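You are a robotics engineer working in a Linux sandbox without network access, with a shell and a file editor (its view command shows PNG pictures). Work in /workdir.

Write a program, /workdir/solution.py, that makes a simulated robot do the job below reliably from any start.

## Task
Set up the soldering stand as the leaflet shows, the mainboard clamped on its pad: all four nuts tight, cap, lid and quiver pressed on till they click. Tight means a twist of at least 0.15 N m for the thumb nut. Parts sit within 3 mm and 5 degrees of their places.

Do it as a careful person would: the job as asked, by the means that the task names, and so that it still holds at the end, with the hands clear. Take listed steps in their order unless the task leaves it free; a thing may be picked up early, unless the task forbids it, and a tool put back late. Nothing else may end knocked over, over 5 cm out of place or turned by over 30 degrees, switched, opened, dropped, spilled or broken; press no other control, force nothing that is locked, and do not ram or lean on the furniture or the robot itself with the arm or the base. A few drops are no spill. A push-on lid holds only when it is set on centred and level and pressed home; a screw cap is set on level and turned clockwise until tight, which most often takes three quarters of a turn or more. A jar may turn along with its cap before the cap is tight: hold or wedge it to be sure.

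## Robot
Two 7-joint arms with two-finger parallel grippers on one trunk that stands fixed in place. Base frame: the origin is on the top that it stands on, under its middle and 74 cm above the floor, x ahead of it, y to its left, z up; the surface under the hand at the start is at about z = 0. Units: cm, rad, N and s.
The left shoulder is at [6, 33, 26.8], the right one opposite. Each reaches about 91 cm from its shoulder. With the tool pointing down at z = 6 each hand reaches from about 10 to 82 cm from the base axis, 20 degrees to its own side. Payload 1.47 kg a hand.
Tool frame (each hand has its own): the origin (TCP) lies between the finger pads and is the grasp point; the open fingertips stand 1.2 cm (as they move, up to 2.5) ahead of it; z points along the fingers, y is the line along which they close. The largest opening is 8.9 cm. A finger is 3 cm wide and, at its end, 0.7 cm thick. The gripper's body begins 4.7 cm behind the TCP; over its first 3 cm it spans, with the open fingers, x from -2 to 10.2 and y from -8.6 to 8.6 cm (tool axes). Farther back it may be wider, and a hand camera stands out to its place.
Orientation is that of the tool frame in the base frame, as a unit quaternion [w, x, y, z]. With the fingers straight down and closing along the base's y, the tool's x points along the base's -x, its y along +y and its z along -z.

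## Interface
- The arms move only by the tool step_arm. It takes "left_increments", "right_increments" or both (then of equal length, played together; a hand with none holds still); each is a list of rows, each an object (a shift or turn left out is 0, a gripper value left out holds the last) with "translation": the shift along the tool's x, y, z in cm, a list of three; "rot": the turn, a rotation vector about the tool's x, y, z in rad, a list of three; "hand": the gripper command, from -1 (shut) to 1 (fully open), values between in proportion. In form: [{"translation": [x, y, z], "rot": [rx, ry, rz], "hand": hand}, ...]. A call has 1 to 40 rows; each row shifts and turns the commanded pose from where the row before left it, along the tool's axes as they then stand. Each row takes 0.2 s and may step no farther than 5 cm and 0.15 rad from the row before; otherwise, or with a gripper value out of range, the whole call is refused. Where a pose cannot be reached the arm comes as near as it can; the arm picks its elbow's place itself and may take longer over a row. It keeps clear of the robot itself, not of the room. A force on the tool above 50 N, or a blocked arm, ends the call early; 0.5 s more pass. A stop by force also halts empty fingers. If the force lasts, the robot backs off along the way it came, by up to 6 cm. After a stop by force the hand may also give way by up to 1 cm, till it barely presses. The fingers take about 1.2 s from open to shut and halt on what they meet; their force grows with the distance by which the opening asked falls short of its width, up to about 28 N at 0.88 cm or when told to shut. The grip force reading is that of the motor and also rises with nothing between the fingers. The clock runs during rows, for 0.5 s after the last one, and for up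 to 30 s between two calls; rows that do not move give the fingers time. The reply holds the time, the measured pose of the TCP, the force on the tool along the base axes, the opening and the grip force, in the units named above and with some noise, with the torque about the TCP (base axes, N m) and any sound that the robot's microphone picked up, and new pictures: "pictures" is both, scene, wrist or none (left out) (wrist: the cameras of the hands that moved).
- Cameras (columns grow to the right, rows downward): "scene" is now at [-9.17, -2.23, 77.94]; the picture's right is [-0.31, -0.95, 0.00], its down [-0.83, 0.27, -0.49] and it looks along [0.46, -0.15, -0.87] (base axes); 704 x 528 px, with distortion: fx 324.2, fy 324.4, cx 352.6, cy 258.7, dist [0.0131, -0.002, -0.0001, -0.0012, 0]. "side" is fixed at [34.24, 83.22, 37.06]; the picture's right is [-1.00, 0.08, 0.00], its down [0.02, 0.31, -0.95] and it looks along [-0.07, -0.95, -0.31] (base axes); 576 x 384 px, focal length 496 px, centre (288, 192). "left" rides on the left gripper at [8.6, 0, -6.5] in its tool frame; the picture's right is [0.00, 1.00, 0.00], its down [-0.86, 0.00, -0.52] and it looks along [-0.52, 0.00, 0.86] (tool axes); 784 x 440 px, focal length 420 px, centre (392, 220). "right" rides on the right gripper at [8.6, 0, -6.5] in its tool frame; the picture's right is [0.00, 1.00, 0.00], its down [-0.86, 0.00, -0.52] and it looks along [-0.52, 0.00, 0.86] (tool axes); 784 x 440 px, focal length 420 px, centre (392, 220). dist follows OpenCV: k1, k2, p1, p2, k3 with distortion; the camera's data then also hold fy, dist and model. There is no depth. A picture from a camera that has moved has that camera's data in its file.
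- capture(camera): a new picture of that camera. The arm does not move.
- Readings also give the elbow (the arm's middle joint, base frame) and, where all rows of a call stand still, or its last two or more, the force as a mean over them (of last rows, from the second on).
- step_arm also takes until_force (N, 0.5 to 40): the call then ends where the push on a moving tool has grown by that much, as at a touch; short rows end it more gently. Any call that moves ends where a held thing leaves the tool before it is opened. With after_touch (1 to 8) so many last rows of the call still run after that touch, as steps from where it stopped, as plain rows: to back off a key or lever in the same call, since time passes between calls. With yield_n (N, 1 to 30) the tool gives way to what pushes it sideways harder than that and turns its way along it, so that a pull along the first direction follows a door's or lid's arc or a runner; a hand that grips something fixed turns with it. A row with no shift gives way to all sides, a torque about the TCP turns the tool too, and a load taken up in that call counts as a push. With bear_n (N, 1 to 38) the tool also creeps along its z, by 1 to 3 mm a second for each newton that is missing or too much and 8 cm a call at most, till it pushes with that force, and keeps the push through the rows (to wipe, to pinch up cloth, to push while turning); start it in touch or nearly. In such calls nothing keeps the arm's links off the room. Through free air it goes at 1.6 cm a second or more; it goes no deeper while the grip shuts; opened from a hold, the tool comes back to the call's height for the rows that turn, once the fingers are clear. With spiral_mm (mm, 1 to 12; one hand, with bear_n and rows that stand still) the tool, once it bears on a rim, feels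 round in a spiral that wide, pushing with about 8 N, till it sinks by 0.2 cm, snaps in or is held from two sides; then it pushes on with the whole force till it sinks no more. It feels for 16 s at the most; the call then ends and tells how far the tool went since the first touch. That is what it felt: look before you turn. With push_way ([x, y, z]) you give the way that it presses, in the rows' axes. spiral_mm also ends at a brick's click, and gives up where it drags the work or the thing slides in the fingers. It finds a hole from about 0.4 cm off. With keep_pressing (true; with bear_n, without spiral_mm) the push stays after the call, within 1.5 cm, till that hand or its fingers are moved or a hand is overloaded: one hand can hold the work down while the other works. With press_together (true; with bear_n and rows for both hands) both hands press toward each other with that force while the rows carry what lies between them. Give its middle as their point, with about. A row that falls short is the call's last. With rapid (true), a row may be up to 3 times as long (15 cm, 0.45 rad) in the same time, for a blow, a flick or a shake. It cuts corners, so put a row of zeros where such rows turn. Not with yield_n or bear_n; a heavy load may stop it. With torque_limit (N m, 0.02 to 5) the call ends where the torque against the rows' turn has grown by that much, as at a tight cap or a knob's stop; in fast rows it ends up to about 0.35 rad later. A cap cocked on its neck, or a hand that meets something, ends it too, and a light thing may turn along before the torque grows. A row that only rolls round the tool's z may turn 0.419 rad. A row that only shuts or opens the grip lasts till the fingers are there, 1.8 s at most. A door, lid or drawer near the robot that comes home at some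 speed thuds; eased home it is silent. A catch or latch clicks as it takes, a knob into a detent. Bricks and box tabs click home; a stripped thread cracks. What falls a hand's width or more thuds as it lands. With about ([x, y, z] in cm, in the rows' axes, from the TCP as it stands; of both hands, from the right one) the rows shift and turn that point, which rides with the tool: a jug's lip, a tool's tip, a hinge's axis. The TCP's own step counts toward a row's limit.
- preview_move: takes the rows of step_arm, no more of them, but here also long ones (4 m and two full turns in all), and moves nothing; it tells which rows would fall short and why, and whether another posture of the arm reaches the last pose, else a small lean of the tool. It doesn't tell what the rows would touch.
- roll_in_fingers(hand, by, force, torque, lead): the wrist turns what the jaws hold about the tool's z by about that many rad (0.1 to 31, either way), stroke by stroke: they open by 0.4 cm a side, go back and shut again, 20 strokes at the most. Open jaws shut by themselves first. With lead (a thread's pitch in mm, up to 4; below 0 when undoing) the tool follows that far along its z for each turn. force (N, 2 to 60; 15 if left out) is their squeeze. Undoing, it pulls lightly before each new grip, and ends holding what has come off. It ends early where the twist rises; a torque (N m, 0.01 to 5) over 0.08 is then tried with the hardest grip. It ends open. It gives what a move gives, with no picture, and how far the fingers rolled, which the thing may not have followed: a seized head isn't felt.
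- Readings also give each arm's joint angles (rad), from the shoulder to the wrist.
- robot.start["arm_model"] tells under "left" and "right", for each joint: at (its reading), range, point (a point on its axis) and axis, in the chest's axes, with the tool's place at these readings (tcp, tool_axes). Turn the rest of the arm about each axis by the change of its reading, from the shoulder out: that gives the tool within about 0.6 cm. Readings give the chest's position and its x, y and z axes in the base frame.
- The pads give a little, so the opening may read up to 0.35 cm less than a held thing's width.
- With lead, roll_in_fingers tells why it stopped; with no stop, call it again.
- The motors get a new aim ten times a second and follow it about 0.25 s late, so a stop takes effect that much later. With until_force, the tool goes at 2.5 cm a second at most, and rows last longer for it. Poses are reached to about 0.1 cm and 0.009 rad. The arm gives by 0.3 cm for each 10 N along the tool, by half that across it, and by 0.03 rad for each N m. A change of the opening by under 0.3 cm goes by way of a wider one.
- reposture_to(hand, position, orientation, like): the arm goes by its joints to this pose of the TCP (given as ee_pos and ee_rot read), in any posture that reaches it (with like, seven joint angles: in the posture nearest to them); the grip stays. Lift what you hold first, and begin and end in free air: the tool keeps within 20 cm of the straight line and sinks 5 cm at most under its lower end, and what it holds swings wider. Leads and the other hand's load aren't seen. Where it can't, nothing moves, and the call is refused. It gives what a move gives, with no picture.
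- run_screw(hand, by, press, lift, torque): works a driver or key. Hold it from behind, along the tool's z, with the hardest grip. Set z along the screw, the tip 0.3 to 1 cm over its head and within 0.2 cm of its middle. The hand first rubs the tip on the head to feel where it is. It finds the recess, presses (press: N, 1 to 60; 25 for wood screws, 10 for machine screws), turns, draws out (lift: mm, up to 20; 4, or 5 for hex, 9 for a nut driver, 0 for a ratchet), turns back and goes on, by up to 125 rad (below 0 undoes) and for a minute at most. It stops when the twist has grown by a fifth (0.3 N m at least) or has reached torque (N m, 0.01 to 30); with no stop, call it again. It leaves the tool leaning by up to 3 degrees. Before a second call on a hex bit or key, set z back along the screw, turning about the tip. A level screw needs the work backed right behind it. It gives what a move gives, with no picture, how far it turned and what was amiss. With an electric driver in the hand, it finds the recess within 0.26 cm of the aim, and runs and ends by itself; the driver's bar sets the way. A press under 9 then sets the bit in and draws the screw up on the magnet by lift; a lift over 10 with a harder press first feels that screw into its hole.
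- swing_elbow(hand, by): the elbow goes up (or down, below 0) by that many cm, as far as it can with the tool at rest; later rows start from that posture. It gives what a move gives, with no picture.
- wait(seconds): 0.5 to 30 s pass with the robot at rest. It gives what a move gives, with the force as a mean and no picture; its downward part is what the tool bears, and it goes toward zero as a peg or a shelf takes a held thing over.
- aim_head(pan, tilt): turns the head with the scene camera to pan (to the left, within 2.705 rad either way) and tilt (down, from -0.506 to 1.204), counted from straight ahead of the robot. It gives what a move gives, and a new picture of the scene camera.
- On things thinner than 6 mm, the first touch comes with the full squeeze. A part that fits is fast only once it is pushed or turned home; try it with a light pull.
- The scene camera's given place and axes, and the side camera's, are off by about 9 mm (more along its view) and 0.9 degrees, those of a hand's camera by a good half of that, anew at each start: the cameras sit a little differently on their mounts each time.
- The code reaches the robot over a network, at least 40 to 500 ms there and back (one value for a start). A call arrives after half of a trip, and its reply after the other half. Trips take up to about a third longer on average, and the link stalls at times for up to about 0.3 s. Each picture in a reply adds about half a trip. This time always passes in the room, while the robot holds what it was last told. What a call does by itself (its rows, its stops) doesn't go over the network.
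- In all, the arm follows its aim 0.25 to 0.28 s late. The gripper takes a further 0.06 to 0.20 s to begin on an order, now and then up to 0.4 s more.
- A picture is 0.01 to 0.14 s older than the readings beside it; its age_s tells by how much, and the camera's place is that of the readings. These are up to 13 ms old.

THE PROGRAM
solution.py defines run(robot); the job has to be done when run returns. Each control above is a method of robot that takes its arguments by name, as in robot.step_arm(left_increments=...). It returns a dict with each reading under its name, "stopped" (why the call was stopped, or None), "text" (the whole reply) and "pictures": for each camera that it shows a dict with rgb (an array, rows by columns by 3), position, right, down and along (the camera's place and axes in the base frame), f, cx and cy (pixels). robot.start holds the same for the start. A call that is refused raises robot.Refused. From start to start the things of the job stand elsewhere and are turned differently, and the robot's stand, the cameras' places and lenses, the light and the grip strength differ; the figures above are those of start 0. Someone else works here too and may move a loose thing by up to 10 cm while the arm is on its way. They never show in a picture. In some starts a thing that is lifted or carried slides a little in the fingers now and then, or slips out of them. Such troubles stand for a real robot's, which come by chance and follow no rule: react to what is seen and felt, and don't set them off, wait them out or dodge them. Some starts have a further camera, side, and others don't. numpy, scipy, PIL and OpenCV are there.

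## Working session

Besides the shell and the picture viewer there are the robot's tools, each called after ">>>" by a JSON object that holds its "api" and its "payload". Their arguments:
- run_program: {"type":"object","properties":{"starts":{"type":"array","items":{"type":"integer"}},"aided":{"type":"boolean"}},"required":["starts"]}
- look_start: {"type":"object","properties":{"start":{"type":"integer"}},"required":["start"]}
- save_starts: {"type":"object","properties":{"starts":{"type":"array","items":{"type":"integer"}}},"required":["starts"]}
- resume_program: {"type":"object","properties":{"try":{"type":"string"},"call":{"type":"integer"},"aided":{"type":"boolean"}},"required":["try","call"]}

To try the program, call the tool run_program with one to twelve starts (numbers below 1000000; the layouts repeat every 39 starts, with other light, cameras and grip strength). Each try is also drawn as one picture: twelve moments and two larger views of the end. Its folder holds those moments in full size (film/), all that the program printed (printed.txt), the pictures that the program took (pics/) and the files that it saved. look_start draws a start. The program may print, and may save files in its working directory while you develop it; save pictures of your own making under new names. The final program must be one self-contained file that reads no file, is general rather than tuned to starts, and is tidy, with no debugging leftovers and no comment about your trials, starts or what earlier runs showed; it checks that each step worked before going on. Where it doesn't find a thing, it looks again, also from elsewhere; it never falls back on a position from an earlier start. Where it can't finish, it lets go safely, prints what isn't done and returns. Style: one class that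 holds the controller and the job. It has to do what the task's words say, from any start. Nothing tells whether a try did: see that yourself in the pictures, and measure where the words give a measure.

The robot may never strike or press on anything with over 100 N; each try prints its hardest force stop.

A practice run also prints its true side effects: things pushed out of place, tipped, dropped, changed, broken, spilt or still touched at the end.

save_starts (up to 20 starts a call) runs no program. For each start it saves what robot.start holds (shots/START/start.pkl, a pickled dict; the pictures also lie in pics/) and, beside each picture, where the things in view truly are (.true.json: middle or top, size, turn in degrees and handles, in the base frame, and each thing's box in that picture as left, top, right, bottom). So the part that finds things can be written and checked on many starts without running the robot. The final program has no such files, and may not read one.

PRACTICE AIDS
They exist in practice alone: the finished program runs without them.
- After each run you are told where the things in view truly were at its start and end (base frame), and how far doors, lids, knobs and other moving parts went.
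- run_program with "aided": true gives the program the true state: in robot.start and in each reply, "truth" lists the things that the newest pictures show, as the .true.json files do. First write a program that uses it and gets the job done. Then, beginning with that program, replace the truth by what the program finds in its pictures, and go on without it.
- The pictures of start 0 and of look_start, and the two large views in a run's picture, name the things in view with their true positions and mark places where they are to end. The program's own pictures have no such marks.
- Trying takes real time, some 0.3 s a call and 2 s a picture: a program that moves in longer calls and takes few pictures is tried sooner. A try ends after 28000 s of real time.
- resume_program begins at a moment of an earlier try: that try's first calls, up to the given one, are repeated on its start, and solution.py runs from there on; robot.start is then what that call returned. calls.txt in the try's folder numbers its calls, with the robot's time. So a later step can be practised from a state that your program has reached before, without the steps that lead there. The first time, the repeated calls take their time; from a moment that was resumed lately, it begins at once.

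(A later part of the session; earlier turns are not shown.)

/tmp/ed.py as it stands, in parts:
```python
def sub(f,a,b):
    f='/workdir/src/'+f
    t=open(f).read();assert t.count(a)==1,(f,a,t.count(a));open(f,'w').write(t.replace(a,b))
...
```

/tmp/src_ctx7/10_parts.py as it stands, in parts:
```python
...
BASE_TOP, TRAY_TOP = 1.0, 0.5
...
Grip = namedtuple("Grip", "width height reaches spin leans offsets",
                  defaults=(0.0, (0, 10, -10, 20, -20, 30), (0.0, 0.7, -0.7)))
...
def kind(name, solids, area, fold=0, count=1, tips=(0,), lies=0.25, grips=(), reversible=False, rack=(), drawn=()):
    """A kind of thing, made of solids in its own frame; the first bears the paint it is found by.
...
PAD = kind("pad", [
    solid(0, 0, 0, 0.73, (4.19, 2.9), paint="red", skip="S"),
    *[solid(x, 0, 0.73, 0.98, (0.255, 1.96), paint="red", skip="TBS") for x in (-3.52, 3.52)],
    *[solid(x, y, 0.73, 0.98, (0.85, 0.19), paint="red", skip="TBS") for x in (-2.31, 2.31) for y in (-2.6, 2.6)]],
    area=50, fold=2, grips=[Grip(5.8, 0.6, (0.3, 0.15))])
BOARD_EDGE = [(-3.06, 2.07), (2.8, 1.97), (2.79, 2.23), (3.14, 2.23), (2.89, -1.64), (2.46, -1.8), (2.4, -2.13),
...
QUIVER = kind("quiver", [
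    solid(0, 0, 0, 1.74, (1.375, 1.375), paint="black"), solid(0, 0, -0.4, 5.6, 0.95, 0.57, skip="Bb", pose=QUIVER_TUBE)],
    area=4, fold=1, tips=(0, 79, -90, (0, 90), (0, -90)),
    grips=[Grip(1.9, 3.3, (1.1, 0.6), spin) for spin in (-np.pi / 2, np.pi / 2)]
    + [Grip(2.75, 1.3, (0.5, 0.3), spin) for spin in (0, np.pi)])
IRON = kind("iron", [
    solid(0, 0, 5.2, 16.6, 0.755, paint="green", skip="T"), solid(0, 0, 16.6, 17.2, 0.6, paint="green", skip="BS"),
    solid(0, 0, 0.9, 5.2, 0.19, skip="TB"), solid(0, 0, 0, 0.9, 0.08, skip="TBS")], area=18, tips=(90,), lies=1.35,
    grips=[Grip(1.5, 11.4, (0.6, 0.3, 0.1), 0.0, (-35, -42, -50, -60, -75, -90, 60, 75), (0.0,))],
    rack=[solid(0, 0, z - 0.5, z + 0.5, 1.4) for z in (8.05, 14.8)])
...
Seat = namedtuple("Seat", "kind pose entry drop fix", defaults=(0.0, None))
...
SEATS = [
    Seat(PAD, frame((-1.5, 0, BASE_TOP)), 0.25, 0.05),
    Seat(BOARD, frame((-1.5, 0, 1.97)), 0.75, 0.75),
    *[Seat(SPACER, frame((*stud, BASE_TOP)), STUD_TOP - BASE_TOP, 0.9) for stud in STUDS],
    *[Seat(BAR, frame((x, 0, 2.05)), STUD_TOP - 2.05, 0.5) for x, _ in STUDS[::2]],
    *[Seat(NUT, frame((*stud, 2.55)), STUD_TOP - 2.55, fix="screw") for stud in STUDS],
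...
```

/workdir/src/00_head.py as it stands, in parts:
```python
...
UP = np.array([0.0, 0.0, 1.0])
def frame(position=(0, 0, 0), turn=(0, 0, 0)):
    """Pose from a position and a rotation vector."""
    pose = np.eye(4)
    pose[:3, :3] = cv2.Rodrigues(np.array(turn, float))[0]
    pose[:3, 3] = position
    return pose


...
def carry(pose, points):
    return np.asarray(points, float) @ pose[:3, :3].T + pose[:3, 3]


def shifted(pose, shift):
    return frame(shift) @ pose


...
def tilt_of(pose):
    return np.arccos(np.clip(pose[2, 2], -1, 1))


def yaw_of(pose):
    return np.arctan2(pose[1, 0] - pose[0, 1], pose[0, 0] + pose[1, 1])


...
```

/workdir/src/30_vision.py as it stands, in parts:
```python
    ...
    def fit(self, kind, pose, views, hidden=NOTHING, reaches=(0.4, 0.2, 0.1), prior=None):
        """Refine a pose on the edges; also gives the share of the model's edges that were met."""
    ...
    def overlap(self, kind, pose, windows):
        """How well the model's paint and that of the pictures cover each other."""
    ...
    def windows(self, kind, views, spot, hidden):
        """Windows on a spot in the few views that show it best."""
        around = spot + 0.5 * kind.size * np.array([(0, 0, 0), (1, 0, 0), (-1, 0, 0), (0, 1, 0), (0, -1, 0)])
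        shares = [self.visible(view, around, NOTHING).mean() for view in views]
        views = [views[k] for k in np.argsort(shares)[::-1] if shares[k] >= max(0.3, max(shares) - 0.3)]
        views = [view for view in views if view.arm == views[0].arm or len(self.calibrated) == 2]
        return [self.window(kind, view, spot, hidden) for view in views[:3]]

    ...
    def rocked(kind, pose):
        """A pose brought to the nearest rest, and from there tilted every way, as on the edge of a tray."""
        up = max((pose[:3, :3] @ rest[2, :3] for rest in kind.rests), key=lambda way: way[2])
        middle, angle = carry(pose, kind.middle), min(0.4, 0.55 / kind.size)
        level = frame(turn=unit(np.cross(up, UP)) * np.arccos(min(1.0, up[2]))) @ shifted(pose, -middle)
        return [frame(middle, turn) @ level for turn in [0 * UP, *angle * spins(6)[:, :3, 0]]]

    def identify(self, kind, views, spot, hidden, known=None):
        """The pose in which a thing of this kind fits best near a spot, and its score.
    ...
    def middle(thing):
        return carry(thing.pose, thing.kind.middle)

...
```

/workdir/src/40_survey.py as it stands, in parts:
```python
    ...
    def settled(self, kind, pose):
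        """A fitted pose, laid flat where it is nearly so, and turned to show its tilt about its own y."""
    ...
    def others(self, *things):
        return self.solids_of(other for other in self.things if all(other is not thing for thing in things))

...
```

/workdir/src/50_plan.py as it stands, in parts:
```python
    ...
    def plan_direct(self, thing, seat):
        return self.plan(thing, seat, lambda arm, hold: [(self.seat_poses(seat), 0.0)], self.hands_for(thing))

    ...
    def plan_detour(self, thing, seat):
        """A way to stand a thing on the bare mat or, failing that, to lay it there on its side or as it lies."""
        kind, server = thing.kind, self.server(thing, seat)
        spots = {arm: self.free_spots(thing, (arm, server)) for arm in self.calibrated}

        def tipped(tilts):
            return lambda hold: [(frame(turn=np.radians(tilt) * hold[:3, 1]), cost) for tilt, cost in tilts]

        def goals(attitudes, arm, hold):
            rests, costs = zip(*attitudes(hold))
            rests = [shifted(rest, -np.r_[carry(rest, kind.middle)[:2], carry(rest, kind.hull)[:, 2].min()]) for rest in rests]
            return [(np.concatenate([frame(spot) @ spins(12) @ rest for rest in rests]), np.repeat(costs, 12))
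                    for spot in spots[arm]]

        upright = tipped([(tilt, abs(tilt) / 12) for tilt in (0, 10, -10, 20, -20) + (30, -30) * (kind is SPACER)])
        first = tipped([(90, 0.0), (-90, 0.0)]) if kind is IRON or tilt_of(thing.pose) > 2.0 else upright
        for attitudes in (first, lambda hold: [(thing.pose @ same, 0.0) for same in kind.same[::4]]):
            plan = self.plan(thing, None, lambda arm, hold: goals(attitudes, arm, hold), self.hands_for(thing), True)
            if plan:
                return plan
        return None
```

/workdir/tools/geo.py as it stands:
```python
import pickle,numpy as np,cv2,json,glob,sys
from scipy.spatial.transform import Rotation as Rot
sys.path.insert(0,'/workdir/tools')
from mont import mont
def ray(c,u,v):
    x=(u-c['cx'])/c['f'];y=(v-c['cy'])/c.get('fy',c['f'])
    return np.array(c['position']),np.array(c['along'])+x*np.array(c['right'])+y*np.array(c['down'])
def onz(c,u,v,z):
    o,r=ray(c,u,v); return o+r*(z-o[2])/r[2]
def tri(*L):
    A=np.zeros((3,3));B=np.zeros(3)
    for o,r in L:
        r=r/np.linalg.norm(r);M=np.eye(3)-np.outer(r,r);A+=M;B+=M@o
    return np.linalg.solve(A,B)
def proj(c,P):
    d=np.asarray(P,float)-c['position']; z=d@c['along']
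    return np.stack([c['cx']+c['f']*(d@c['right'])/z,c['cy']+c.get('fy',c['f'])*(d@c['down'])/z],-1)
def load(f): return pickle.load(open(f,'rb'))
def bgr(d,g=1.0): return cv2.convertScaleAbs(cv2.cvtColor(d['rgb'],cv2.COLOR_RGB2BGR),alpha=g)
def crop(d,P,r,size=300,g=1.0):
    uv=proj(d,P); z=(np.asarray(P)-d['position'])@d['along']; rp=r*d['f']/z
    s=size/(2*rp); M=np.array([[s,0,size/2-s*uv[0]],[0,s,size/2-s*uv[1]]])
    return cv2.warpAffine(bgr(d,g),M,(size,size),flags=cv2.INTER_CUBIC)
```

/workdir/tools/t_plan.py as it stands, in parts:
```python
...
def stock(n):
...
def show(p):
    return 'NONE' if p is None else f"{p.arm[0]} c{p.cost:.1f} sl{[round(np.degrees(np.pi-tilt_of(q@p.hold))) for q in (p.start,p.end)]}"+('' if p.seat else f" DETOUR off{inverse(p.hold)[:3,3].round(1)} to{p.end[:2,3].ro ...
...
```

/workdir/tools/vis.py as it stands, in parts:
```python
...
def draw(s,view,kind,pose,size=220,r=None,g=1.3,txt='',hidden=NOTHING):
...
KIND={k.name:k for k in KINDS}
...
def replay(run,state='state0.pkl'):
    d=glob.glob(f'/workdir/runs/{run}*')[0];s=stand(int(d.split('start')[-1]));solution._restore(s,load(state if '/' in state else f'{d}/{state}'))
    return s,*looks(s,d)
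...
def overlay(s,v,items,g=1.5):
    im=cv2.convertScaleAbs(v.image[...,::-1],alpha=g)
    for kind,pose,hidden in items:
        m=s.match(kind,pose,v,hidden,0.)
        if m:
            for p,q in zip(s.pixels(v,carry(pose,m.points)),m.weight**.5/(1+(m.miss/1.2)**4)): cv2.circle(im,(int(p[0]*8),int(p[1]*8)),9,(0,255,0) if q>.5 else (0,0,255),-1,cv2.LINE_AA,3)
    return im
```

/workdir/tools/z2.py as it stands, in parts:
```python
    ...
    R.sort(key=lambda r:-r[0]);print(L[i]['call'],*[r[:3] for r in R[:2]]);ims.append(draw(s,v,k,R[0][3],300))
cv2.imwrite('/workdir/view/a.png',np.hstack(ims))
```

```bash
cd /workdir; python3 tools/lg.py 014_start103 517 795 "plan|locate|FELL|POSTURE|ODD|follow|hold" 40 | cut -c1-200; echo; python3 tools/lg.py 014_start98 100 1200 "=====|plan|FELL|POSTURE|ODD" 50 | cut -c1-170
```

```text
517#262 follow lid [.02 .03 -.] .0 .89
531#270 locate quiver [16.96 -37.62 .39] 8 .63
531#270 plan quiver right detour 2.37 [.65 . 3.12] lean 30 slants [23,30] to [44. -57. .1] 0 
542#274 follow quiver [-.07 -.29 .] .038 .5
548#277 hold quiver [.12 -.02 2.28] change [-.12 -.02 -.] [. .002 -.027] .59
551#277 FELL quiver [16.7 -37.6 .3] from 4.7
552#279 ODD rise<views_from<views_on<loc stopped in row 1 (right hand): the held thing left the tool
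566#287 locate quiver [17.25 -40.04 2.4] 92 .48
580#293 locate quiver [16.33 -40.85 1.12] 79 .51
638#315 locate quiver [16.37 -40.86 1.24] 78 .53
650#321 locate quiver [16.35 -40.85 1.22] 78 .52
711#345 locate quiver [16.32 -40.82 1.18] 77 .53
724#351 locate quiver [16.32 -40.85 1.19] 79 .51
778#373 locate quiver [16.51 -40.77 2.31] 98 .46
793#379 locate quiver [16.34 -40.83 1.2] 80 .54

103#48 ===== 0 pad
147#53 plan pad right direct .49 [. . 2.4] lean 0 slants [4,0] to [28.3 -35.5 1.1] 0 
184#69 ===== 1 mainboard
201#75 plan mainboard right direct .21 [-. . 1.7] lean 0 slants [0,0] to [28.3 -35.5 2.1] 0 
233#90 ===== 12 tin
247#96 plan tin right direct .1 [. . 3.11] lean 0 slants [0,0] to [24.6 -26. 1.1] 0 
269#106 POSTURE refused: it found no way there; nothing moved LIKE[-.28,-1.1,.86,3.08,.84,1.15,-.49] pos[24.6,-26.0,8.9]
340#139 plan tin right direct .1 [. . 3.11] lean 0 slants [0,0] to [24.6 -26.1 1.1] 0 
363#149 POSTURE refused: it found no way there; nothing moved LIKE[-.3,-1.1,.88,3.07,.84,1.15,-.5] pos[24.7,-26.0,8.9]
430#182 plan tin right direct .1 [. . 3.11] lean 0 slants [0,0] to [24.6 -26. 1.1] 0 
453#192 POSTURE refused: it found no way there; nothing moved LIKE[-.29,-1.1,.87,3.07,.84,1.15,-.49] pos[24.6,-26.0,8.8]
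467#199 ===== 13 reel
482#205 plan reel right direct .01 [. . 2.61] lean 0 slants [0,0] to [31.6 -26. 1.1] 0 
517#219 ===== 14 cap
534#226 plan cap right direct .23 [. . 2.75] lean 0 slants [0,0] to [31.6 -26. 4.2] 0 
573#244 ===== 15 wiper
589#251 plan wiper right direct .31 [. . 2.99] lean 0 slants [0,0] to [24.4 -44.1 1.1] 0 
631#269 ===== 16 pot
645#275 plan pot right direct .0 [. . 3.08] lean 0 slants [0,0] to [31.8 -43.8 1.1] 0 
676#288 ===== 17 lid
692#295 plan lid right direct .04 [. . 2.45] lean 0 slants [0,0] to [31.7 -43.8 3.3] 0 
727#311 ===== 18 quiver
742#317 plan quiver right direct .05 [. -. 4.72] lean 0 slants [0,0] to [31.3 -49.2 1.1] 0 
776#331 ===== 19 iron
790#337 plan iron right direct 2.15 [8.73 . 9.25] lean 50 slants [40,25] to [31.8 -49.2 3.] 25 
856#361 plan iron right direct .51 [6.54 . 11.26] lean 35 slants [7,10] to [31.8 -49.3 2.9] 25 
874#368 ODD lower<lift None heard: pop
906#381 ===== inspect
```

```bash
cd /workdir; python3 tools/lg.py 014_start98 740 1200 "" 70 | cut -c1-200; cat tools/cl.sh; tools/cl.sh 014_start98 343 381 | cut -c1-190
```

```text
742#317 locate quiver [10.25 -58.48 .64] 0 .83
742#317 plan quiver right direct .05 [. -. 4.72] lean 0 slants [0,0] to [31.3 -49.2 1.1] 0 
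750#320 follow quiver [-.02 .04 .] -.005 .83
757#323 hold quiver [-. . 3.89] change [-.02 .01 -.] [. .002 .009] .62
764#326 hold quiver [-.01 -. 3.88] change [-. -. -.] [-. . -.002] .63
764#326 follow base [-.02 .01 -.03] -.0 .59
770#328  short [-.01 -.03 .1] [.1,-.2,1.2] T
772#329  pressed 12.0 [-.05 -.01 -.01] [.6,-.7,.8] T['snap']
776#331 follow quiver [-.01 -.04 -.] -.005 .77
776#331 ===== 19 iron
790#337 locate iron [27.7 -77.59 2.1] 90 .8
790#337 plan iron right direct 2.15 [8.73 . 9.25] lean 50 slants [40,25] to [31.8 -49.2 3.] 25 
800#340 follow iron [.01 .02 .] .003 .75
807#343 hold iron [.34 . 2.17] change [. . -.] [-.002 -. .003] .76
817#347 hold iron [.35 . 2.17] change [. . .] [.002 . -.002] .77
817#347 follow base [.05 .03 -.] .001 .64
826#349  short [-.23 -.04 .08] [.0,-.2,.0] T
829#351 follow iron [-.44 -.08 -.] -.002 .67
829#351 follow base [-. -.02 -.01] .0 .81
829#351 follow iron [-.45 -.06 -.] -.002 .68
829#351 follow base [-. . -.01] -.0 .81
843#357 examine iron [-.16 .13 -.17] 1.5 .39
856#361 locate iron [31.83 -49.36 3.13] 28 .73
856#361 plan iron right direct .51 [6.54 . 11.26] lean 35 slants [7,10] to [31.8 -49.3 2.9] 25 
864#364 follow iron [-.23 .14 -.] .006 .82
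872#367 hold iron [.29 . 2.3] change [-.02 . .] [.005 -. -.004] .55
874#368 ODD lower<lift None heard: pop
880#371 hold iron [.3 . 2.31] change [.01 . .] [-.006 .004 .004] .74
880#371 follow base [-. .04 .02] .001 .82
888#373  short [-.22 -. .33] [.4,.9,.4] T
892#375 follow iron [-.73 -.01 -.] -.002 .8
892#375 follow base [-.01 .02 .02] .002 .78
892#375 follow iron [-.7 -.09 -.] -.004 .76
892#375 follow base [.01 -. .01] -.0 .78
906#381 examine iron [-.24 .1 -.24] 2.0 .47
906#381 ===== inspect
921#386 examine mainboard [-.06 -.01 -.02] .3 .78
921#386 examine tin [.03 -.03 -.01] .1 .85
921#386 examine reel [-.03 -.01 .] 1.7 .87
921#386 examine cap [-.04 -.02 .02] .2 .91
921#386 examine wiper [-.05 -.08 .05] .5 .9
921#386 examine pot [.07 -.11 -.01] .6 .73
921#386 examine lid [.07 -.05 .02] .4 .8
921#386 examine quiver [-.04 .02 .08] 2.1 .85
921#386 examine iron [-.08 .07 -.04] .6 .6
925#388 RESULT undone ['spacer','spacer','spacer','spacer','bar','bar','nut','nut','nut','nut'] failed []
#!/bin/bash
# cl.sh run a b : calls a..b of log.txt
d=$(ls -d /workdir/runs/*$1 | tail -1)
awk -v a=$2 -v b=$3 '{n=substr($1,2)+0} n>=a && n<=b' $d/log.txt | sed "s/step_arm //; s/{}//; s/'until_force': //; s/, /,/g; s/| None//; s/<[a-z_<]*//; s/(.* hand)//; s/reposture_to/RP/" | cut -c1-${4:-150}
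#343 t807.2 r n1 grip  -> [15.35,-75.31,3.54] F[-0.2,-0.2,0.2] w1.49 g21.7 q[-1.26,0.3,-0.35,2.39,1.26,0.84,-2.48]  | 
#344 t810.3 r n10 lower {9.0} -> [15.43,-75.23,7.98] F[0.1,0.4,0.4] w1.49 g22.3 q[-1.24,0.17,-0.38,2.42,1.13,0.85,-2.34]  | 
#345 t812.7 r n2 rise  -> [15.5,-75.28,13.86] F[0.2,-0.3,0.9] w1.49 g21.9 q[-1.23,0.0,-0.4,2.42,0.96,0.89,-2.14]  | 
#346 t815.8 RP r n0 swing  -> [25.04,-49.25,23.21] F[0.7,-0.1,-0.7] w1.49 g21.9 q[-0.5,-0.44,-0.0,2.44,-0.21,1.53,-0.46]  | 
#347 t816.9 r n1 travel  -> [25.01,-49.26,21.09] F[0.2,0.1,-0.8] w1.49 g21.7 q[-0.5,-0.43,-0.01,2.49,-0.21,1.47,-0.45]  | 
#348 t818.9 r n4 lower {4.0} -> [25.35,-49.22,20.23] F[-0.2,-0.1,-0.1] w1.49 g22.3 q[-0.5,-0.4,-0.0,2.49,-0.21,1.44,-0.44]  | 
#349 t826.0 r n31 lower {3.0} -> [27.63,-49.22,15.02] F[0.0,-0.2,0.0] w1.49 g22.3 q[-0.48,-0.25,0.0,2.52,-0.21,1.27,-0.38] | row 31 : TOUCH | 
#350 t827.5 r n1 grip  -> [27.64,-49.22,15.02] F[-0.2,0.3,-0.5] w2.3 g0.0 q[-0.48,-0.25,0.0,2.52,-0.21,1.27,-0.38]  | 
#351 t829.4 r n5 let_go  -> [29.47,-49.16,19.16] F[1.1,-0.1,-0.1] w2.3 g0.0 q[-0.47,-0.26,0.02,2.4,-0.19,1.4,-0.39]  | 
#352 t831.0 r n2 rise  -> [29.46,-49.18,25.02] F[-0.6,0.2,-0.7] w2.3 g0.1 q[-0.46,-0.32,0.01,2.28,-0.18,1.57,-0.42]  | 
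#353 t832.9 r n1 grip  -> [29.44,-49.16,24.99] F[-0.3,0.4,0.5] w8.89 g0.0 q[-0.46,-0.31,0.02,2.28,-0.18,1.58,-0.42]  | 
#354 t835.6 RP r n0 swing  -> [27.64,-48.21,24.94] F[0.4,-0.3,-0.3] w8.89 g0.0 q[-0.62,-0.75,0.0,2.61,0.01,1.29,-1.87]  | 
#355 t836.7 r n1 travel  -> [27.67,-48.21,24.85] F[-0.5,-0.2,-0.3] w8.89 g0.0 q[-0.62,-0.75,0.0,2.61,0.01,1.28,-1.87]  | 
#356 t842.1 RP r n0 swing  -> [26.36,-49.87,24.99] F[-0.1,0.4,0.1] w8.89 g0.0 q[-0.72,-0.76,0.02,2.61,0.01,1.29,1.83]  | 
#357 t843.2 r n1 travel  -> [26.37,-49.86,24.87] F[-0.6,0.9,0.3] w8.89 g0.1 q[-0.72,-0.76,0.02,2.61,0.01,1.28,1.82]  | 
#358 t848.6 RP r n0 swing  -> [27.94,-46.8,27.27] F[-1.5,-0.3,0.5] w8.89 g0.0 q[-0.54,-0.78,-0.02,2.56,-0.01,1.36,-1.79]  | 
#359 t849.7 r n1 look  -> [27.94,-46.8,27.26] F[-0.2,0.5,0.3] w8.89 g0.0 q[-0.54,-0.78,-0.02,2.56,-0.01,1.36,-1.79]  | 
#360 t855.0 RP r n0 swing  -> [25.06,-50.63,27.28] F[0.8,0.3,0.2] w8.89 g0.0 q[-0.76,-0.78,0.01,2.56,0.01,1.36,1.78]  | 
#361 t856.1 r n1 look  -> [25.06,-50.62,27.28] F[-0.6,0.1,0.1] w8.89 g0.0 q[-0.76,-0.78,0.01,2.56,0.01,1.36,1.78]  | 
#362 t860.5 RP r n0 swing  -> [26.78,-49.23,25.03] F[0.0,0.4,-0.8] w8.89 g0.0 q[-0.61,-0.66,0.0,2.53,-0.07,1.37,-0.56]  | 
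#363 t861.8 r n2 travel  -> [26.78,-49.24,19.64] F[0.1,0.7,-0.4] w8.89 g0.1 q[-0.6,-0.62,-0.0,2.66,-0.08,1.2,-0.55]  | 
#364 t863.9 r n1 grip  -> [26.75,-49.23,19.63] F[0.1,-0.5,0.4] w2.98 g0.0 q[-0.6,-0.62,-0.0,2.67,-0.08,1.2,-0.55]  | 
#365 t866.4 r n7 lower {4.0} -> [26.54,-49.41,16.53] F[-0.7,1.1,0.6] w2.98 g0.1 q[-0.6,-0.58,-0.02,2.74,-0.08,1.09,-0.56]  | 
#366 t869.7 r n12 lower {3.0} -> [26.46,-49.36,15.06] F[0.2,0.0,-0.2] w2.98 g0.2 q[-0.6,-0.56,-0.02,2.76,-0.09,1.04,-0.56]  | 
#367 t871.5 r n1 grip  -> [26.46,-49.35,15.07] F[-0.1,1.2,0.2] w1.47 g22.0 q[-0.6,-0.56,-0.02,2.76,-0.09,1.04,-0.56]  | 
#368 t874.5 r n10 lower {9.0} -> [26.38,-49.32,19.58] F[-0.5,-0.1,-0.3] w1.47 g22.1 q[-0.62,-0.63,-0.0,2.67,-0.07,1.2,-0.58]  | heard: pop
#369 t876.5 r n5 rise  -> [26.38,-49.33,34.05] F[-0.4,0.1,-1.4] w1.47 g22.2 q[-0.6,-0.65,-0.01,2.27,-0.07,1.63,-0.59]  | 
#370 t877.6 RP r n0 swing  -> [24.47,-49.24,34.47] F[0.0,0.6,-1.0] w1.47 g21.7 q[-0.6,-0.68,-0.01,2.27,-0.11,1.68,-0.61]  | 
#371 t879.5 r n5 travel  -> [24.42,-49.29,21.26] F[0.7,1.0,0.6] w1.47 g22.1 q[-0.59,-0.68,-0.04,2.66,-0.13,1.31,-0.56]  | 
#372 t881.4 r n4 lower {4.0} -> [24.78,-49.21,20.39] F[0.3,0.6,-0.1] w1.47 g22.0 q[-0.58,-0.66,-0.03,2.66,-0.13,1.28,-0.56]  | 
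#373 t888.3 r n31 lower {3.0} -> [27.11,-49.21,15.43] F[0.4,0.9,0.4] w1.47 g21.8 q[-0.56,-0.51,-0.02,2.71,-0.12,1.08,-0.52] | row 30 : TOUCH | heard: 
#374 t890.2 r n1 grip  -> [27.03,-49.16,15.42] F[-0.2,0.1,0.0] w2.26 g0.1 q[-0.56,-0.51,-0.02,2.72,-0.12,1.08,-0.52]  | 
#375 t892.0 r n5 let_go  -> [27.88,-49.14,19.85] F[-0.2,-0.2,0.0] w2.26 g0.1 q[-0.55,-0.55,-0.01,2.61,-0.11,1.23,-0.52]  | 
#376 t893.5 r n2 rise  -> [27.84,-49.18,25.01] F[0.2,-0.1,-0.7] w2.26 g0.1 q[-0.54,-0.59,-0.01,2.48,-0.1,1.39,-0.53]  | 
#377 t895.6 r n1 grip  -> [27.86,-49.19,24.98] F[-1.0,-0.3,-0.7] w8.88 g0.1 q[-0.54,-0.59,-0.01,2.48,-0.1,1.39,-0.53]  | 
#378 t898.2 RP r n0 swing  -> [27.67,-48.23,24.95] F[0.5,-0.3,-0.7] w8.88 g0.1 q[-0.62,-0.75,0.0,2.61,0.0,1.29,-1.87]  | 
#379 t899.3 r n1 travel  -> [27.58,-48.16,24.85] F[-0.2,0.5,-0.2] w8.88 g0.0 q[-0.62,-0.76,0.0,2.61,0.0,1.29,-1.86]  | 
#380 t904.7 RP r n0 swing  -> [26.38,-49.88,24.98] F[0.7,0.0,0.5] w8.88 g0.1 q[-0.71,-0.76,0.01,2.61,0.01,1.29,1.84]  | 
#381 t905.8 r n1 travel  -> [26.31,-49.85,24.88] F[-0.5,-0.7,-0.2] w8.88 g0.0 q[-0.71,-0.76,0.01,2.62,0.01,1.29,1.83]  | 
```

```bash
cd /workdir; grep -h "^#373\|^#349\|^#368" runs/014_start98/log.txt | cut -c1-60,170-400; echo; for d in runs/01[1-4]_*; do grep -h "heard" $d/log.txt 2>/dev/null | sed -E 's/^(#[0-9]+) (t[0-9.]+) \S+ \S+ \S+ (\S+).*heard: ?(.*)/\3 \4/' | cut -c1-50; done | sort | uniq -c | sort -rn | head -20; for r in 011_start0 011_start3; do grep -n "iron" runs/$r/printed.txt | tail -8 | cut -c1-160; done; ls runs/014_start98 | head -40 | tr '\n' ' '
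```

```text
#349 t826.0 step_arm r n31 lower<insert<bring_in<attemp {'un27, -0.38] | row 31 (right hand): TOUCH | 
#368 t874.5 step_arm r n10 lower<lift<attempt<fill<run< {'un 1.2, -0.58] | None | heard: pop
#373 t888.3 step_arm r n31 lower<insert<bring_in<attemp {'un.08, -0.52] | row 30 (right hand): TOUCH | heard: snap

     12 lower<push<press_home<finish snap
      7 grip<let_go<finish<attempt<f thud
      4 sink<fit_in<fill<run<<module snap
      2 lower<push<press_home<finish snap / stops so far: 
      1 swing<swing<swing<assume<tra thud / stopped (left 
      1 swing<assume<travel<views_fr thud / stopped (right
      1 swing<assume<travel<views_fr thud / stopped (left 
      1 swing<assume<park<travel<vie thud, thud / stopped 
      1 sink<fit_in<fill<run<<module pop
      1 lower<lift<attempt<fill<run< pop
      1 lower<insert<bring_in<attemp snap
      1 let_go<finish<attempt<fill<r thud
      1 insert<bring_in<attempt<fill snap / hardest press 
      1 grip<views_from<views_on<run thud
      1 grip<let_go<fit_in<fill<run< snap
236:666.0 #290 follow iron [-0.261  0.028  0.   ] 0.001 0.72
237:673.2 #293 hold iron [ 0.07 -0.    1.92] change [ 0.01  -0.003 -0.   ] [ 0.     0.001 -0.001] 0.74
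238:680.5 #297 hold iron [ 0.08 -0.02  1.92] change [ 0.006 -0.013  0.003] [ 0.001  0.    -0.002] 0.67
240:705.0 #309 locate iron [ 45.69 -52.17   2.11] 90 0.71
241:705.0 #309 plan iron right direct 2.27 [9.79 0.   7.57] 60
242:713.1 #312 follow iron [-0.281  0.014  0.   ] 0.0001 0.74
243:720.2 #315 hold iron [ 0.1  -0.    1.94] change [ 0.026 -0.004 -0.   ] [-0.     0.001  0.001] 0.77
244:727.5 #319 hold iron [ 0.11 -0.02  1.94] change [ 0.005 -0.011  0.003] [ 0.003  0.    -0.005] 0.67
14:91.2 #52     iron [ 45.5 -37.2   2.2] 90 0.64
calls.txt film film.png log.txt looks.json pics printed.txt solution.py state0.pkl state1.pkl state12.pkl state13.pkl state14.pkl state15.pkl state16.pkl state17.pkl state18.pkl state19.pkl state20.pkl 
```

```bash
cd /workdir; cat tools/vis.py
```

```text
import sys,time; sys.path.insert(0,'/workdir/tools'); sys.path.insert(0,'/workdir')
from geo import load,mont,glob,json
from solution import *
np.set_printoptions(suppress=True,linewidth=160,precision=2)
def stand(n):
    return SolderingStand(SimpleNamespace(start=load(f'/workdir/shots/{n%39}/start.pkl')))
def draw(s,view,kind,pose,size=220,r=None,g=1.3,txt='',hidden=NOTHING):
    c=carry(pose,kind.middle);eye=s.camera(view)[:3,3];u=s.pixels(view,c);r=r or kind.size*1.15+.6
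    k=size/(2*r*420/np.linalg.norm(c-eye));A=np.array([[k,0,size/2-k*u[0]],[0,k,size/2-k*u[1]]])
    im=cv2.warpAffine(cv2.convertScaleAbs(view.image[...,::-1],alpha=g),A,(size,size),flags=cv2.INTER_CUBIC)
    m=s.match(kind,pose,view,hidden,0.)
    if m:
        for p in s.pixels(view,carry(pose,m.points))@A[:,:2].T+A[:,2]: cv2.circle(im,(int(p[0]*8),int(p[1]*8)),7,(255,0,255),-1,cv2.LINE_AA,3)
    cv2.putText(im,txt,(2,12),0,.4,(0,255,255),1)
    return im
def classmap(s,view):
    cols=dict(mat=(60,90,60),white=(230,230,230),grey=(255,200,120),slate=(120,120,120),black=(200,0,200),red=(0,0,255),orange=(0,120,255),gold=(0,180,220),yellow=(0,255,255),blue=(255,80,0),green=(0,255,0))
    out=np.zeros(view.image.shape,np.uint8)
    for p,c in cols.items(): out[s.likeness(view.colours,p)>.5]=c
    return out
def survey(n):
    s=stand(n);sv=load(sorted(glob.glob(f'/workdir/runs/*_start{n}/survey.pkl'))[-1]);s.room=SimpleNamespace(**sv['room'])
    return s,[s.view_of(w['arm'],w['pic'],8.88) for w in sv['views']]
import os
KIND={k.name:k for k in KINDS}
import solution
def looks(s,d):
    L=json.load(open(d+'/looks.json'));P=[f for f in sorted(glob.glob(d+'/pics/*.json')) if 'scene' not in f and 'side' not in f and 'true' not in f];C=[json.load(open(f)) for f in P]
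    def view(i):
        l=L[i];k=min(range(len(P)),key=lambda k:np.abs(np.subtract(C[k]['position'],l['position'])).sum()+1e-4*abs(k-i));c=dict(C[k]);c['rgb']=cv2.imread(P[k][:-5]+'.png')[...,::-1].copy()
        v=s.view_of(l['arm'],c,l['width']);v.log=l;v.file=P[k][:-5]+'.png';return v
    return L,view
def replay(run,state='state0.pkl'):
    d=glob.glob(f'/workdir/runs/{run}*')[0];s=stand(int(d.split('start')[-1]));solution._restore(s,load(state if '/' in state else f'{d}/{state}'))
    return s,*looks(s,d)
def plane(s,v,pose,hx,hy,z,k=20,g=1.3):
    X,Y=np.meshgrid(np.arange(-hx,hx,1/k),np.arange(hy,-hy,-1/k));P=carry(pose,np.stack([X,Y,X*0+z],-1))
    return cv2.convertScaleAbs(cv2.remap(v.image[...,::-1].copy(),*np.float32(np.moveaxis(s.pixels(v,P),-1,0)),cv2.INTER_CUBIC),alpha=g)
def overlay(s,v,items,g=1.5):
    im=cv2.convertScaleAbs(v.image[...,::-1],alpha=g)
    for kind,pose,hidden in items:
        m=s.match(kind,pose,v,hidden,0.)
        if m:
            for p,q in zip(s.pixels(v,carry(pose,m.points)),m.weight**.5/(1+(m.miss/1.2)**4)): cv2.circle(im,(int(p[0]*8),int(p[1]*8)),9,(0,255,0) if q>.5 else (0,0,255),-1,cv2.LINE_AA,3)
    return im
```

```bash
cd /workdir; grep -H "grip<let_go<finish.*thud" runs/01[34]_*/log.txt | cut -c1-130; cat > tools/t_q.py <<'E'
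from vis import *
s,L,view=replay('014_start103','state18.pkl')
idx=[i for i,l in enumerate(L) if 570<l['t']<652]
print([(i,round(L[i]['t'])) for i in idx])
vs=[view(i) for i in idx if 570<L[i]['t']<581]
q=[t for t in s.things if t.kind is QUIVER][0]
hid=s.others(q)
pose,sc=s.identify(QUIVER,vs,np.array([16.3,-40.85,1.3]),hid,known=frame((16.33,-40.85,1.12),(1.38,0,0)))
print(pose.round(2),sc)
W=s.windows(QUIVER,vs,carry(pose,QUIVER.middle),hid)
print(s.fit(QUIVER,pose,vs,hid,())[1],s.overlap(QUIVER,pose,W))
ims=[cv2.resize(overlay(s,v,[(QUIVER,pose,hid)],1.3),None,fx=.8,fy=.8) for v in vs]
cv2.imwrite('/workdir/view/a.png',np.hstack(ims))
E
cd tools; python3 t_q.py
```

```text
runs/013_start40/log.txt:#2221 t6045.5 step_arm l n1 grip<let_go<finish<attempt<f {} -> [32.74, -14.22, 14.64] F[0.0, 0.1, 0.4] w2
runs/013_start46/log.txt:#3621 t9216.5 step_arm r n1 grip<let_go<finish<attempt<f {} -> [41.66, -21.62, 14.87] F[0.5, 0.1, -0.2] w
runs/013_start46/log.txt:#3645 t9284.6 step_arm r n1 grip<let_go<finish<attempt<f {} -> [41.71, -21.92, 14.63] F[0.4, -0.4, -0.3] 
runs/013_start46/log.txt:#3677 t9370.8 step_arm r n1 grip<let_go<finish<attempt<f {} -> [41.74, -23.54, 15.32] F[0.6, -0.5, -0.5] 
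runs/013_start59/log.txt:#1158 t2717.5 step_arm r n1 grip<let_go<finish<attempt<f {} -> [28.89, -49.25, 14.52] F[0.6, 0.4, 0.8] w2
runs/013_start59/log.txt:#1188 t2805.8 step_arm r n1 grip<let_go<finish<attempt<f {} -> [28.84, -49.08, 14.43] F[0.7, -0.1, -0.3] 
runs/014_start99/log.txt:#392 t914.1 step_arm l n1 grip<let_go<finish<attempt<f {} -> [31.56, 19.75, 14.42] F[0.9, -0.5, -0.3] w2.
[(82, 575), (83, 580), (84, 587), (85, 589), (86, 593), (87, 596), (88, 602), (89, 605), (90, 607), (91, 632), (92, 638), (93, 646), (94, 650)]
[[  0.47   0.18  -0.86  16.34]
 [ -0.88   0.06  -0.47 -40.85]
 [ -0.04   0.98   0.19   1.19]
 [  0.     0.     0.     1.  ]] 0.5189313089731552
0.41857558353426527 0.697430350097012
```

View /workdir/view/a.png

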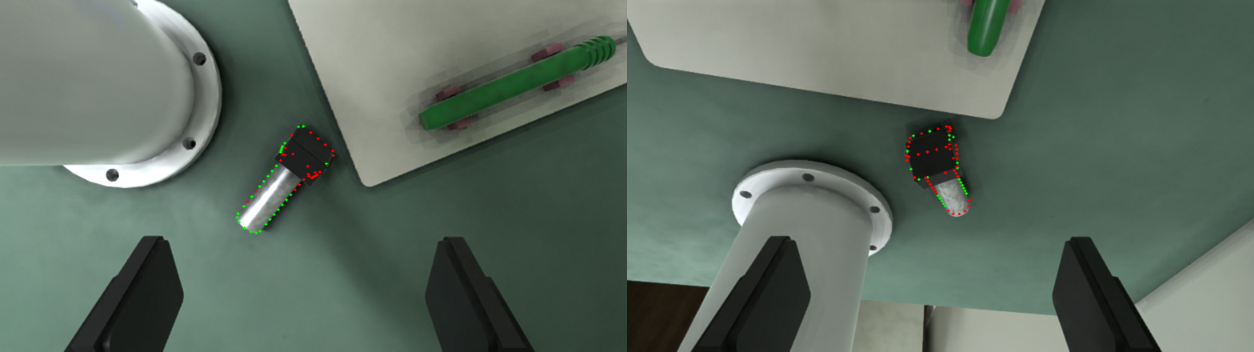

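```bash
cd /workdir; cat >> tools/t_q.py <<'E'
vs+= [view(93),view(94)]
ims=[draw(s,v,QUIVER,pose,size=330,r=4.3,g=3.0,hidden=hid) for v in vs]
cv2.imwrite('/workdir/view/a.png',np.hstack(ims))
E
cd tools; python3 t_q.py >/dev/null; cd ..; grep -H " locate " runs/01[34]_*/printed.txt | awk '$NF>0.43 && $NF<0.585' | sed -E 's/runs.01(.)_start([0-9]+).printed.txt:[0-9.]+ #[0-9]+ locate/\1:\2/; s/\[ */[/; s/ +/ /g' | awk '{k=$1" "$2" "int(substr($3,2))" "int($4); n[k]++; if(n[k]==1) o[++c]=k; s[k]=s[k]" "$NF; z[k]=$5" "$(NF-1)} END{for(i=1;i<=c;i++) print o[i], z[o[i]], "|", substr(s[o[i]],1,30)}' | head -50
```

```text
3:40 base 33 -1 0.08] 0 |  0.56 0.57 0.48 0.49 0.55 0.55
3:40 base 33 -2 0.01] 0 |  0.49 0.48 0.49
3:40 iron 17 -14 1.95] 90 |  0.46 0.48
3:46 base 29 -22 -0.04] 1 |  0.5 0.5 0.5 0.5 0.5 0.52 0.53
3:46 cap 17 -19 4.11] 13 |  0.47
3:46 iron 41 -38 2.01] 90 |  0.52
3:52 mainboard 38 0 1.76] 2 |  0.49 0.49
3:52 mainboard 39 5 0.17] 2 |  0.48
3:52 mainboard 38 -9 1.62] 9 |  0.49
3:59 base 28 -36 0.04] 0 |  0.52 0.52 0.52 0.52 0.52 0.53
3:60 mainboard 28 4 1.38] 5 |  0.58 0.58
3:67 base 23 -21 0.02] 0 |  0.46 0.46 0.47
3:71 base 33 -32 0.05] 0 |  0.48 0.48 0.5 0.49 0.48 0.49 
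4:103 quiver 17 -40 2.4 92 |  0.48
4:103 quiver 16 -40 1.2 80 |  0.51 0.53 0.52 0.53 0.51 0.46
4:106 mainboard 24 -18 1.29] 0 |  0.58
4:99 iron 48 22 0.78] 89 |  0.58
```

View /workdir/view/a.png

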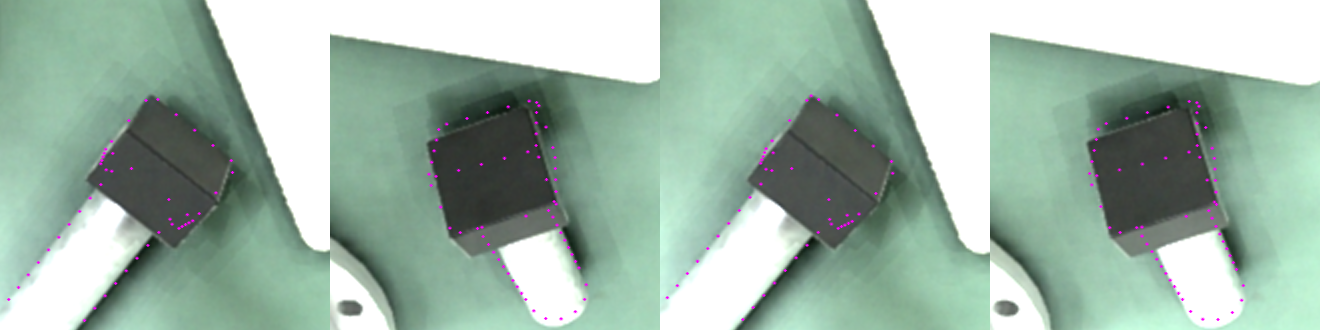

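```bash
cd /workdir/tools; cp -r ../src /tmp/src_ctx8; python3 - <<'E'
from ed import *
sub('10_parts.py','tips=(0, 79, -90, (0, 90), (0, -90)),','tips=(0, 79, -90, -113, (0, 93), (0, -93)),')
E
cd ..; ./mk.sh ex4.py; cd tools; python3 t_q.py; cat t_plan.py; cat ed.py
```

```text
[(82, 575), (83, 580), (84, 587), (85, 589), (86, 593), (87, 596), (88, 602), (89, 605), (90, 607), (91, 632), (92, 638), (93, 646), (94, 650)]
[[ -0.48   0.32  -0.82  16.21]
 [  0.87   0.28  -0.4  -41.01]
 [  0.1   -0.9   -0.42   2.25]
 [  0.     0.     0.     1.  ]] 0.7126723074722133
0.7699961019647283 0.7408025972499422
from vis import *
import pickle
def stock(n):
    s,V=survey(n);s.note=lambda *a:None;s.level=0.
    f=f'/workdir/tools/stock_{n}.pkl'
    if not os.path.exists(f):
        s.mat=np.zeros(FLOOR.shape[:2],bool);room=s.room;s.map_mat(V);s.things=s.find(BASE,V,NOTHING,1);s.base=s.things[0];s.base.pose=laid_flat(s.base.pose,0);s.take_stock(V)
        solution._dump(s,f)
    solution._restore(s,load(f));s.calibrated=set(ARMS)
    for t in s.things[1:]:
        lo=carry(t.pose,t.kind.hull)[:,2].min();lev=t.kind.lies if len(t.kind.rack) else s.level_under(s.middle(t))
        if tilt_of(t.pose)<.2 or t.kind.reversible and tilt_of(t.pose)>2.9: t.pose=laid_flat(t.pose,lev-t.kind.hull[:,2].min())
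        else: t.pose=s.settled(t.kind,shifted(t.pose,UP*(lev-lo)))
    return s
def show(p):
    return 'NONE' if p is None else f"{p.arm[0]} c{p.cost:.1f} sl{[round(np.degrees(np.pi-tilt_of(q@p.hold))) for q in (p.start,p.end)]}"+('' if p.seat else f" DETOUR off{inverse(p.hold)[:3,3].round(1)} to{p.end[:2,3].round()} tilt{np.degrees(tilt_of(p.end)):.0f}")
if __name__=='__main__':
  for n in map(int,sys.argv[1:]):
    s=stock(n);out=[];T=time.time()
    for seat in SEATS:
        c=[t for t in s.things if t.kind is seat.kind and t.seat is None]
        if not c: out.append(f'{seat.kind.name}: MISSING');continue
        t=max(c,key=lambda t:t.score)
        for _ in range(3):
            t0=time.time();p=s.plan_direct(t,seat) or s.plan_detour(t,seat);dt=time.time()-t0
            if p is None or not p.seat or p.cost>1.5 or dt>5: out.append(f"{seat.kind.name}@{s.middle(t)[:2].round()} t{np.degrees(tilt_of(t.pose)):.0f} {show(p)} {dt:.0f}s")
            if p is None or p.seat: break
            t.pose=laid_flat(p.end,0) if tilt_of(p.end)<1 else p.end
        t.pose,t.seat=(p.end if p else s.seat_pose(seat)),seat
    print(n,s.base.pose[:2,3].round(),round(np.degrees(yaw_of(s.base.pose))),f'{time.time()-T:.0f}s','\n   '+'\n   '.join(out),flush=True)
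def sub(f,a,b):
    f='/workdir/src/'+f
    t=open(f).read();assert t.count(a)==1,(f,a,t.count(a));open(f,'w').write(t.replace(a,b))
def between(f,a,b,new):
    f='/workdir/src/'+f
    t=open(f).read();assert t.count(a)==1,(f,a,t.count(a));i=t.index(a);j=t.index(b,i+len(a)) if b else len(t);open(f,'w').write(t[:i]+new+t[j:])
```

```bash
cd /workdir/tools; python3 - <<'E'
from ed import *
sub('10_parts.py','+ [Grip(2.75, 1.3, (0.5, 0.3), spin) for spin in (0, np.pi)])','+ [Grip(2.75, 1.3, (0.5, 0.3), spin) for spin in (0, np.pi, -np.pi / 2, np.pi / 2)])')
sub('10_parts.py','grips=[Grip(5.8, 0.6, (0.3, 0.15))])','grips=[Grip(5.8, 0.6, (0.38, 0.27, 0.15))])')
sub('10_parts.py','Seat(PAD, frame((-1.5, 0, BASE_TOP)), 0.25, 0.05)','Seat(PAD, frame((-1.5, 0, BASE_TOP)), 0.25, 0.12)')
sub('50_plan.py','''        first = tipped([(90, 0.0), (-90, 0.0)]) if kind is IRON or tilt_of(thing.pose) > 2.0 else upright
        for attitudes in (first, lambda hold: [(thing.pose @ same, 0.0) for same in kind.same[::4]]):
''','''        sideways = tipped([(90, 0.0), (-90, 0.0)])
        choices = [sideways] if kind is IRON or tilt_of(thing.pose) > 2.3 else [upright]
        for attitudes in choices + [lambda hold: [(thing.pose @ same, 0.0) for same in kind.same[::4]]]:
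''')
E
cat > t_rec.py <<'E'
from t_plan import *
# t_rec.py layout kind tip x y [yaws]
def chain(s,t,seat):
    out=[]
    for _ in range(4):
        t0=time.time();p=s.plan_direct(t,seat) or s.plan_detour(t,seat);dt=time.time()-t0
        out.append(f"t{np.degrees(tilt_of(t.pose)):.0f} {show(p)} w{p.width if p else 0} {dt:.0f}s")
        if p is None or p.seat: break
        up=max((p.end[:3,:3]@r[2,:3] for r in t.kind.rests),key=lambda w:w[2]);e=s.rocked(t.kind,p.end)[0]
        t.pose=s.settled(t.kind,shifted(e,-UP*carry(e,t.kind.hull)[:,2].min()))
    return out
def case(s,name,tip,x,y,yaw):
    k=KIND[name];seat=[q for q in SEATS if q.kind is k][0];t=max([t for t in s.things if t.kind is k],key=lambda t:t.score);old=t.pose
    r=frame(turn=UP*np.radians(yaw))@frame(turn=np.radians(np.r_[tip,0,0][:3]))
    r=shifted(r,np.r_[np.array([x,y])-carry(r,k.middle)[:2],-carry(r,k.hull)[:,2].min()]);t.pose=s.settled(k,r)
    print(name,tip,(x,y),yaw,'|',' -> '.join(chain(s,t,seat)),flush=True);t.pose=old
if __name__=='__main__':
    s=stock(int(sys.argv[1]))
    for a in eval(sys.argv[2]): case(s,*a)
E
cd ..; ./mk.sh ex4.py; cd tools; ls stock_*; python3 -c "
from t_plan import *
s=stock(21);print(s.room)
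for t in s.things: print(t.kind.name,s.middle(t).round(1),round(np.degrees(tilt_of(t.pose))),round(np.degrees(yaw_of(t.pose))),round(t.score,2),end='; ')
"; timeout 550 python3 t_rec.py 21 "[('quiver',t,19,-28,y) for t in (79,-113,(0,93)) for y in (0,90,200)]"
```

```text
stock_20.pkl
stock_28.pkl
stock_30.pkl
stock_32.pkl
namespace(back=np.float64(74.5), right=np.float64(-54.0), easels=[(np.float64(53.5), np.float64(-13.0), np.float64(28.5)), (np.float64(47.5), np.float64(69.0), np.float64(109.5))])
base [31.9  7.8  0.5] 0 91 0.86; pad [21.5 44.8  0.4] 0 170 0.88; reel [45.2 -2.9  2.6] 0 0 0.89; wiper [ 34.1 -37.4   0.6] 0 103 0.91; iron [ 31.2 -28.6   2.1] 90 1 0.8; tin [ 51.6 -17.2   1.3] 0 0 0.84; pot [ 28.9 -14.5   2.6] 0 0 0.86; mainboard [27.5 30.3  1.4] 0 -90 0.83; bar [48.8 35.2  1.6] 0 0 0.87; bar [44.2 35.2  1.6] 0 0 0.86; lid [16.3  2.4  0.5] 0 0 0.81; cap [ 55.7 -27.3   0.6] 0 0 0.89; nut [34.1 35.3  1.4] 0 0 0.89; nut [28.6 52.5  0.8] 0 0 0.88; nut [30.2 47.3  0.8] 0 0 0.87; nut [34.5 26.6  1.4] 0 0 0.85; spacer [ 5.1 18.8  0.5] 0 0 0.87; spacer [13.3 13.2  0.5] 0 0 0.86; spacer [20.7 36.6  0.5] 0 0 0.84; spacer [45.9 14.2  0.5] 0 0 0.83; quiver [ 17.7 -27.    1.6] 80 -117 0.64; quiver 79 (19, -28) 0 | t79 r c3.4 sl[31, 31] DETOUR off[1.2 0.  1.7] to[ 13. -12.] tilt79 w2.75 10s -> t79 l c3.9 sl[1, 70] DETOUR off[-1.3 -0.   2. ] to[39. 53.] tilt10 w2.75 11s -> t0 l c0.2 sl[0, 0] w1.9 0s
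quiver 79 (19, -28) 90 | t79 r c3.7 sl[59, 20] w1.9 0s
quiver 79 (19, -28) 200 | t79 r c3.7 sl[59, 20] w1.9 0s
quiver -113 (19, -28) 0 | t113 r c5.2 sl[73, 30] DETOUR off[ 0.1 -0.   3. ] to[ 12. -12.] tilt10 w2.75 5s -> t0 l c0.4 sl[0, 0] w1.9 0s
quiver -113 (19, -28) 90 | t113 l c2.2 sl[17, 17] DETOUR off[1. 0. 1.] to[40. 53.] tilt113 w2.75 7s -> t113 l c4.8 sl[33, 70] DETOUR off[-1.3  0.   2. ] to[39. 53.] tilt10 w2.75 6s -> t0 l c0.3 sl[0, 0] w1.9 0s
quiver -113 (19, -28) 200 | t113 NONE w0 4s
quiver (0, 93) (19, -28) 0 | t93 r c3.9 sl[63, 20] DETOUR off[-0.1  0.   2.9] to[ 12. -12.] tilt10 w2.75 5s -> t0 l c0.3 sl[0, 0] w1.9 0s
quiver (0, 93) (19, -28) 90 | t93 r c3.8 sl[73, 20] DETOUR off[-0.7  0.   3.2] to[ 12. -12.] tilt0 w2.75 5s -> t0 l c0.3 sl[0, 0] w1.9 0s
quiver (0, 93) (19, -28) 200 | t93 l c2.0 sl[7, 7] DETOUR off[1.3 0.  1.8] to[40. 53.] tilt93 w2.75 5s -> t93 l c3.3 sl[73, 20] DETOUR off[-0.3  0.   3. ] to[39. 53.] tilt0 w2.75 6s -> t0 l c0.4 sl[0, 0] w1.9 0s
```

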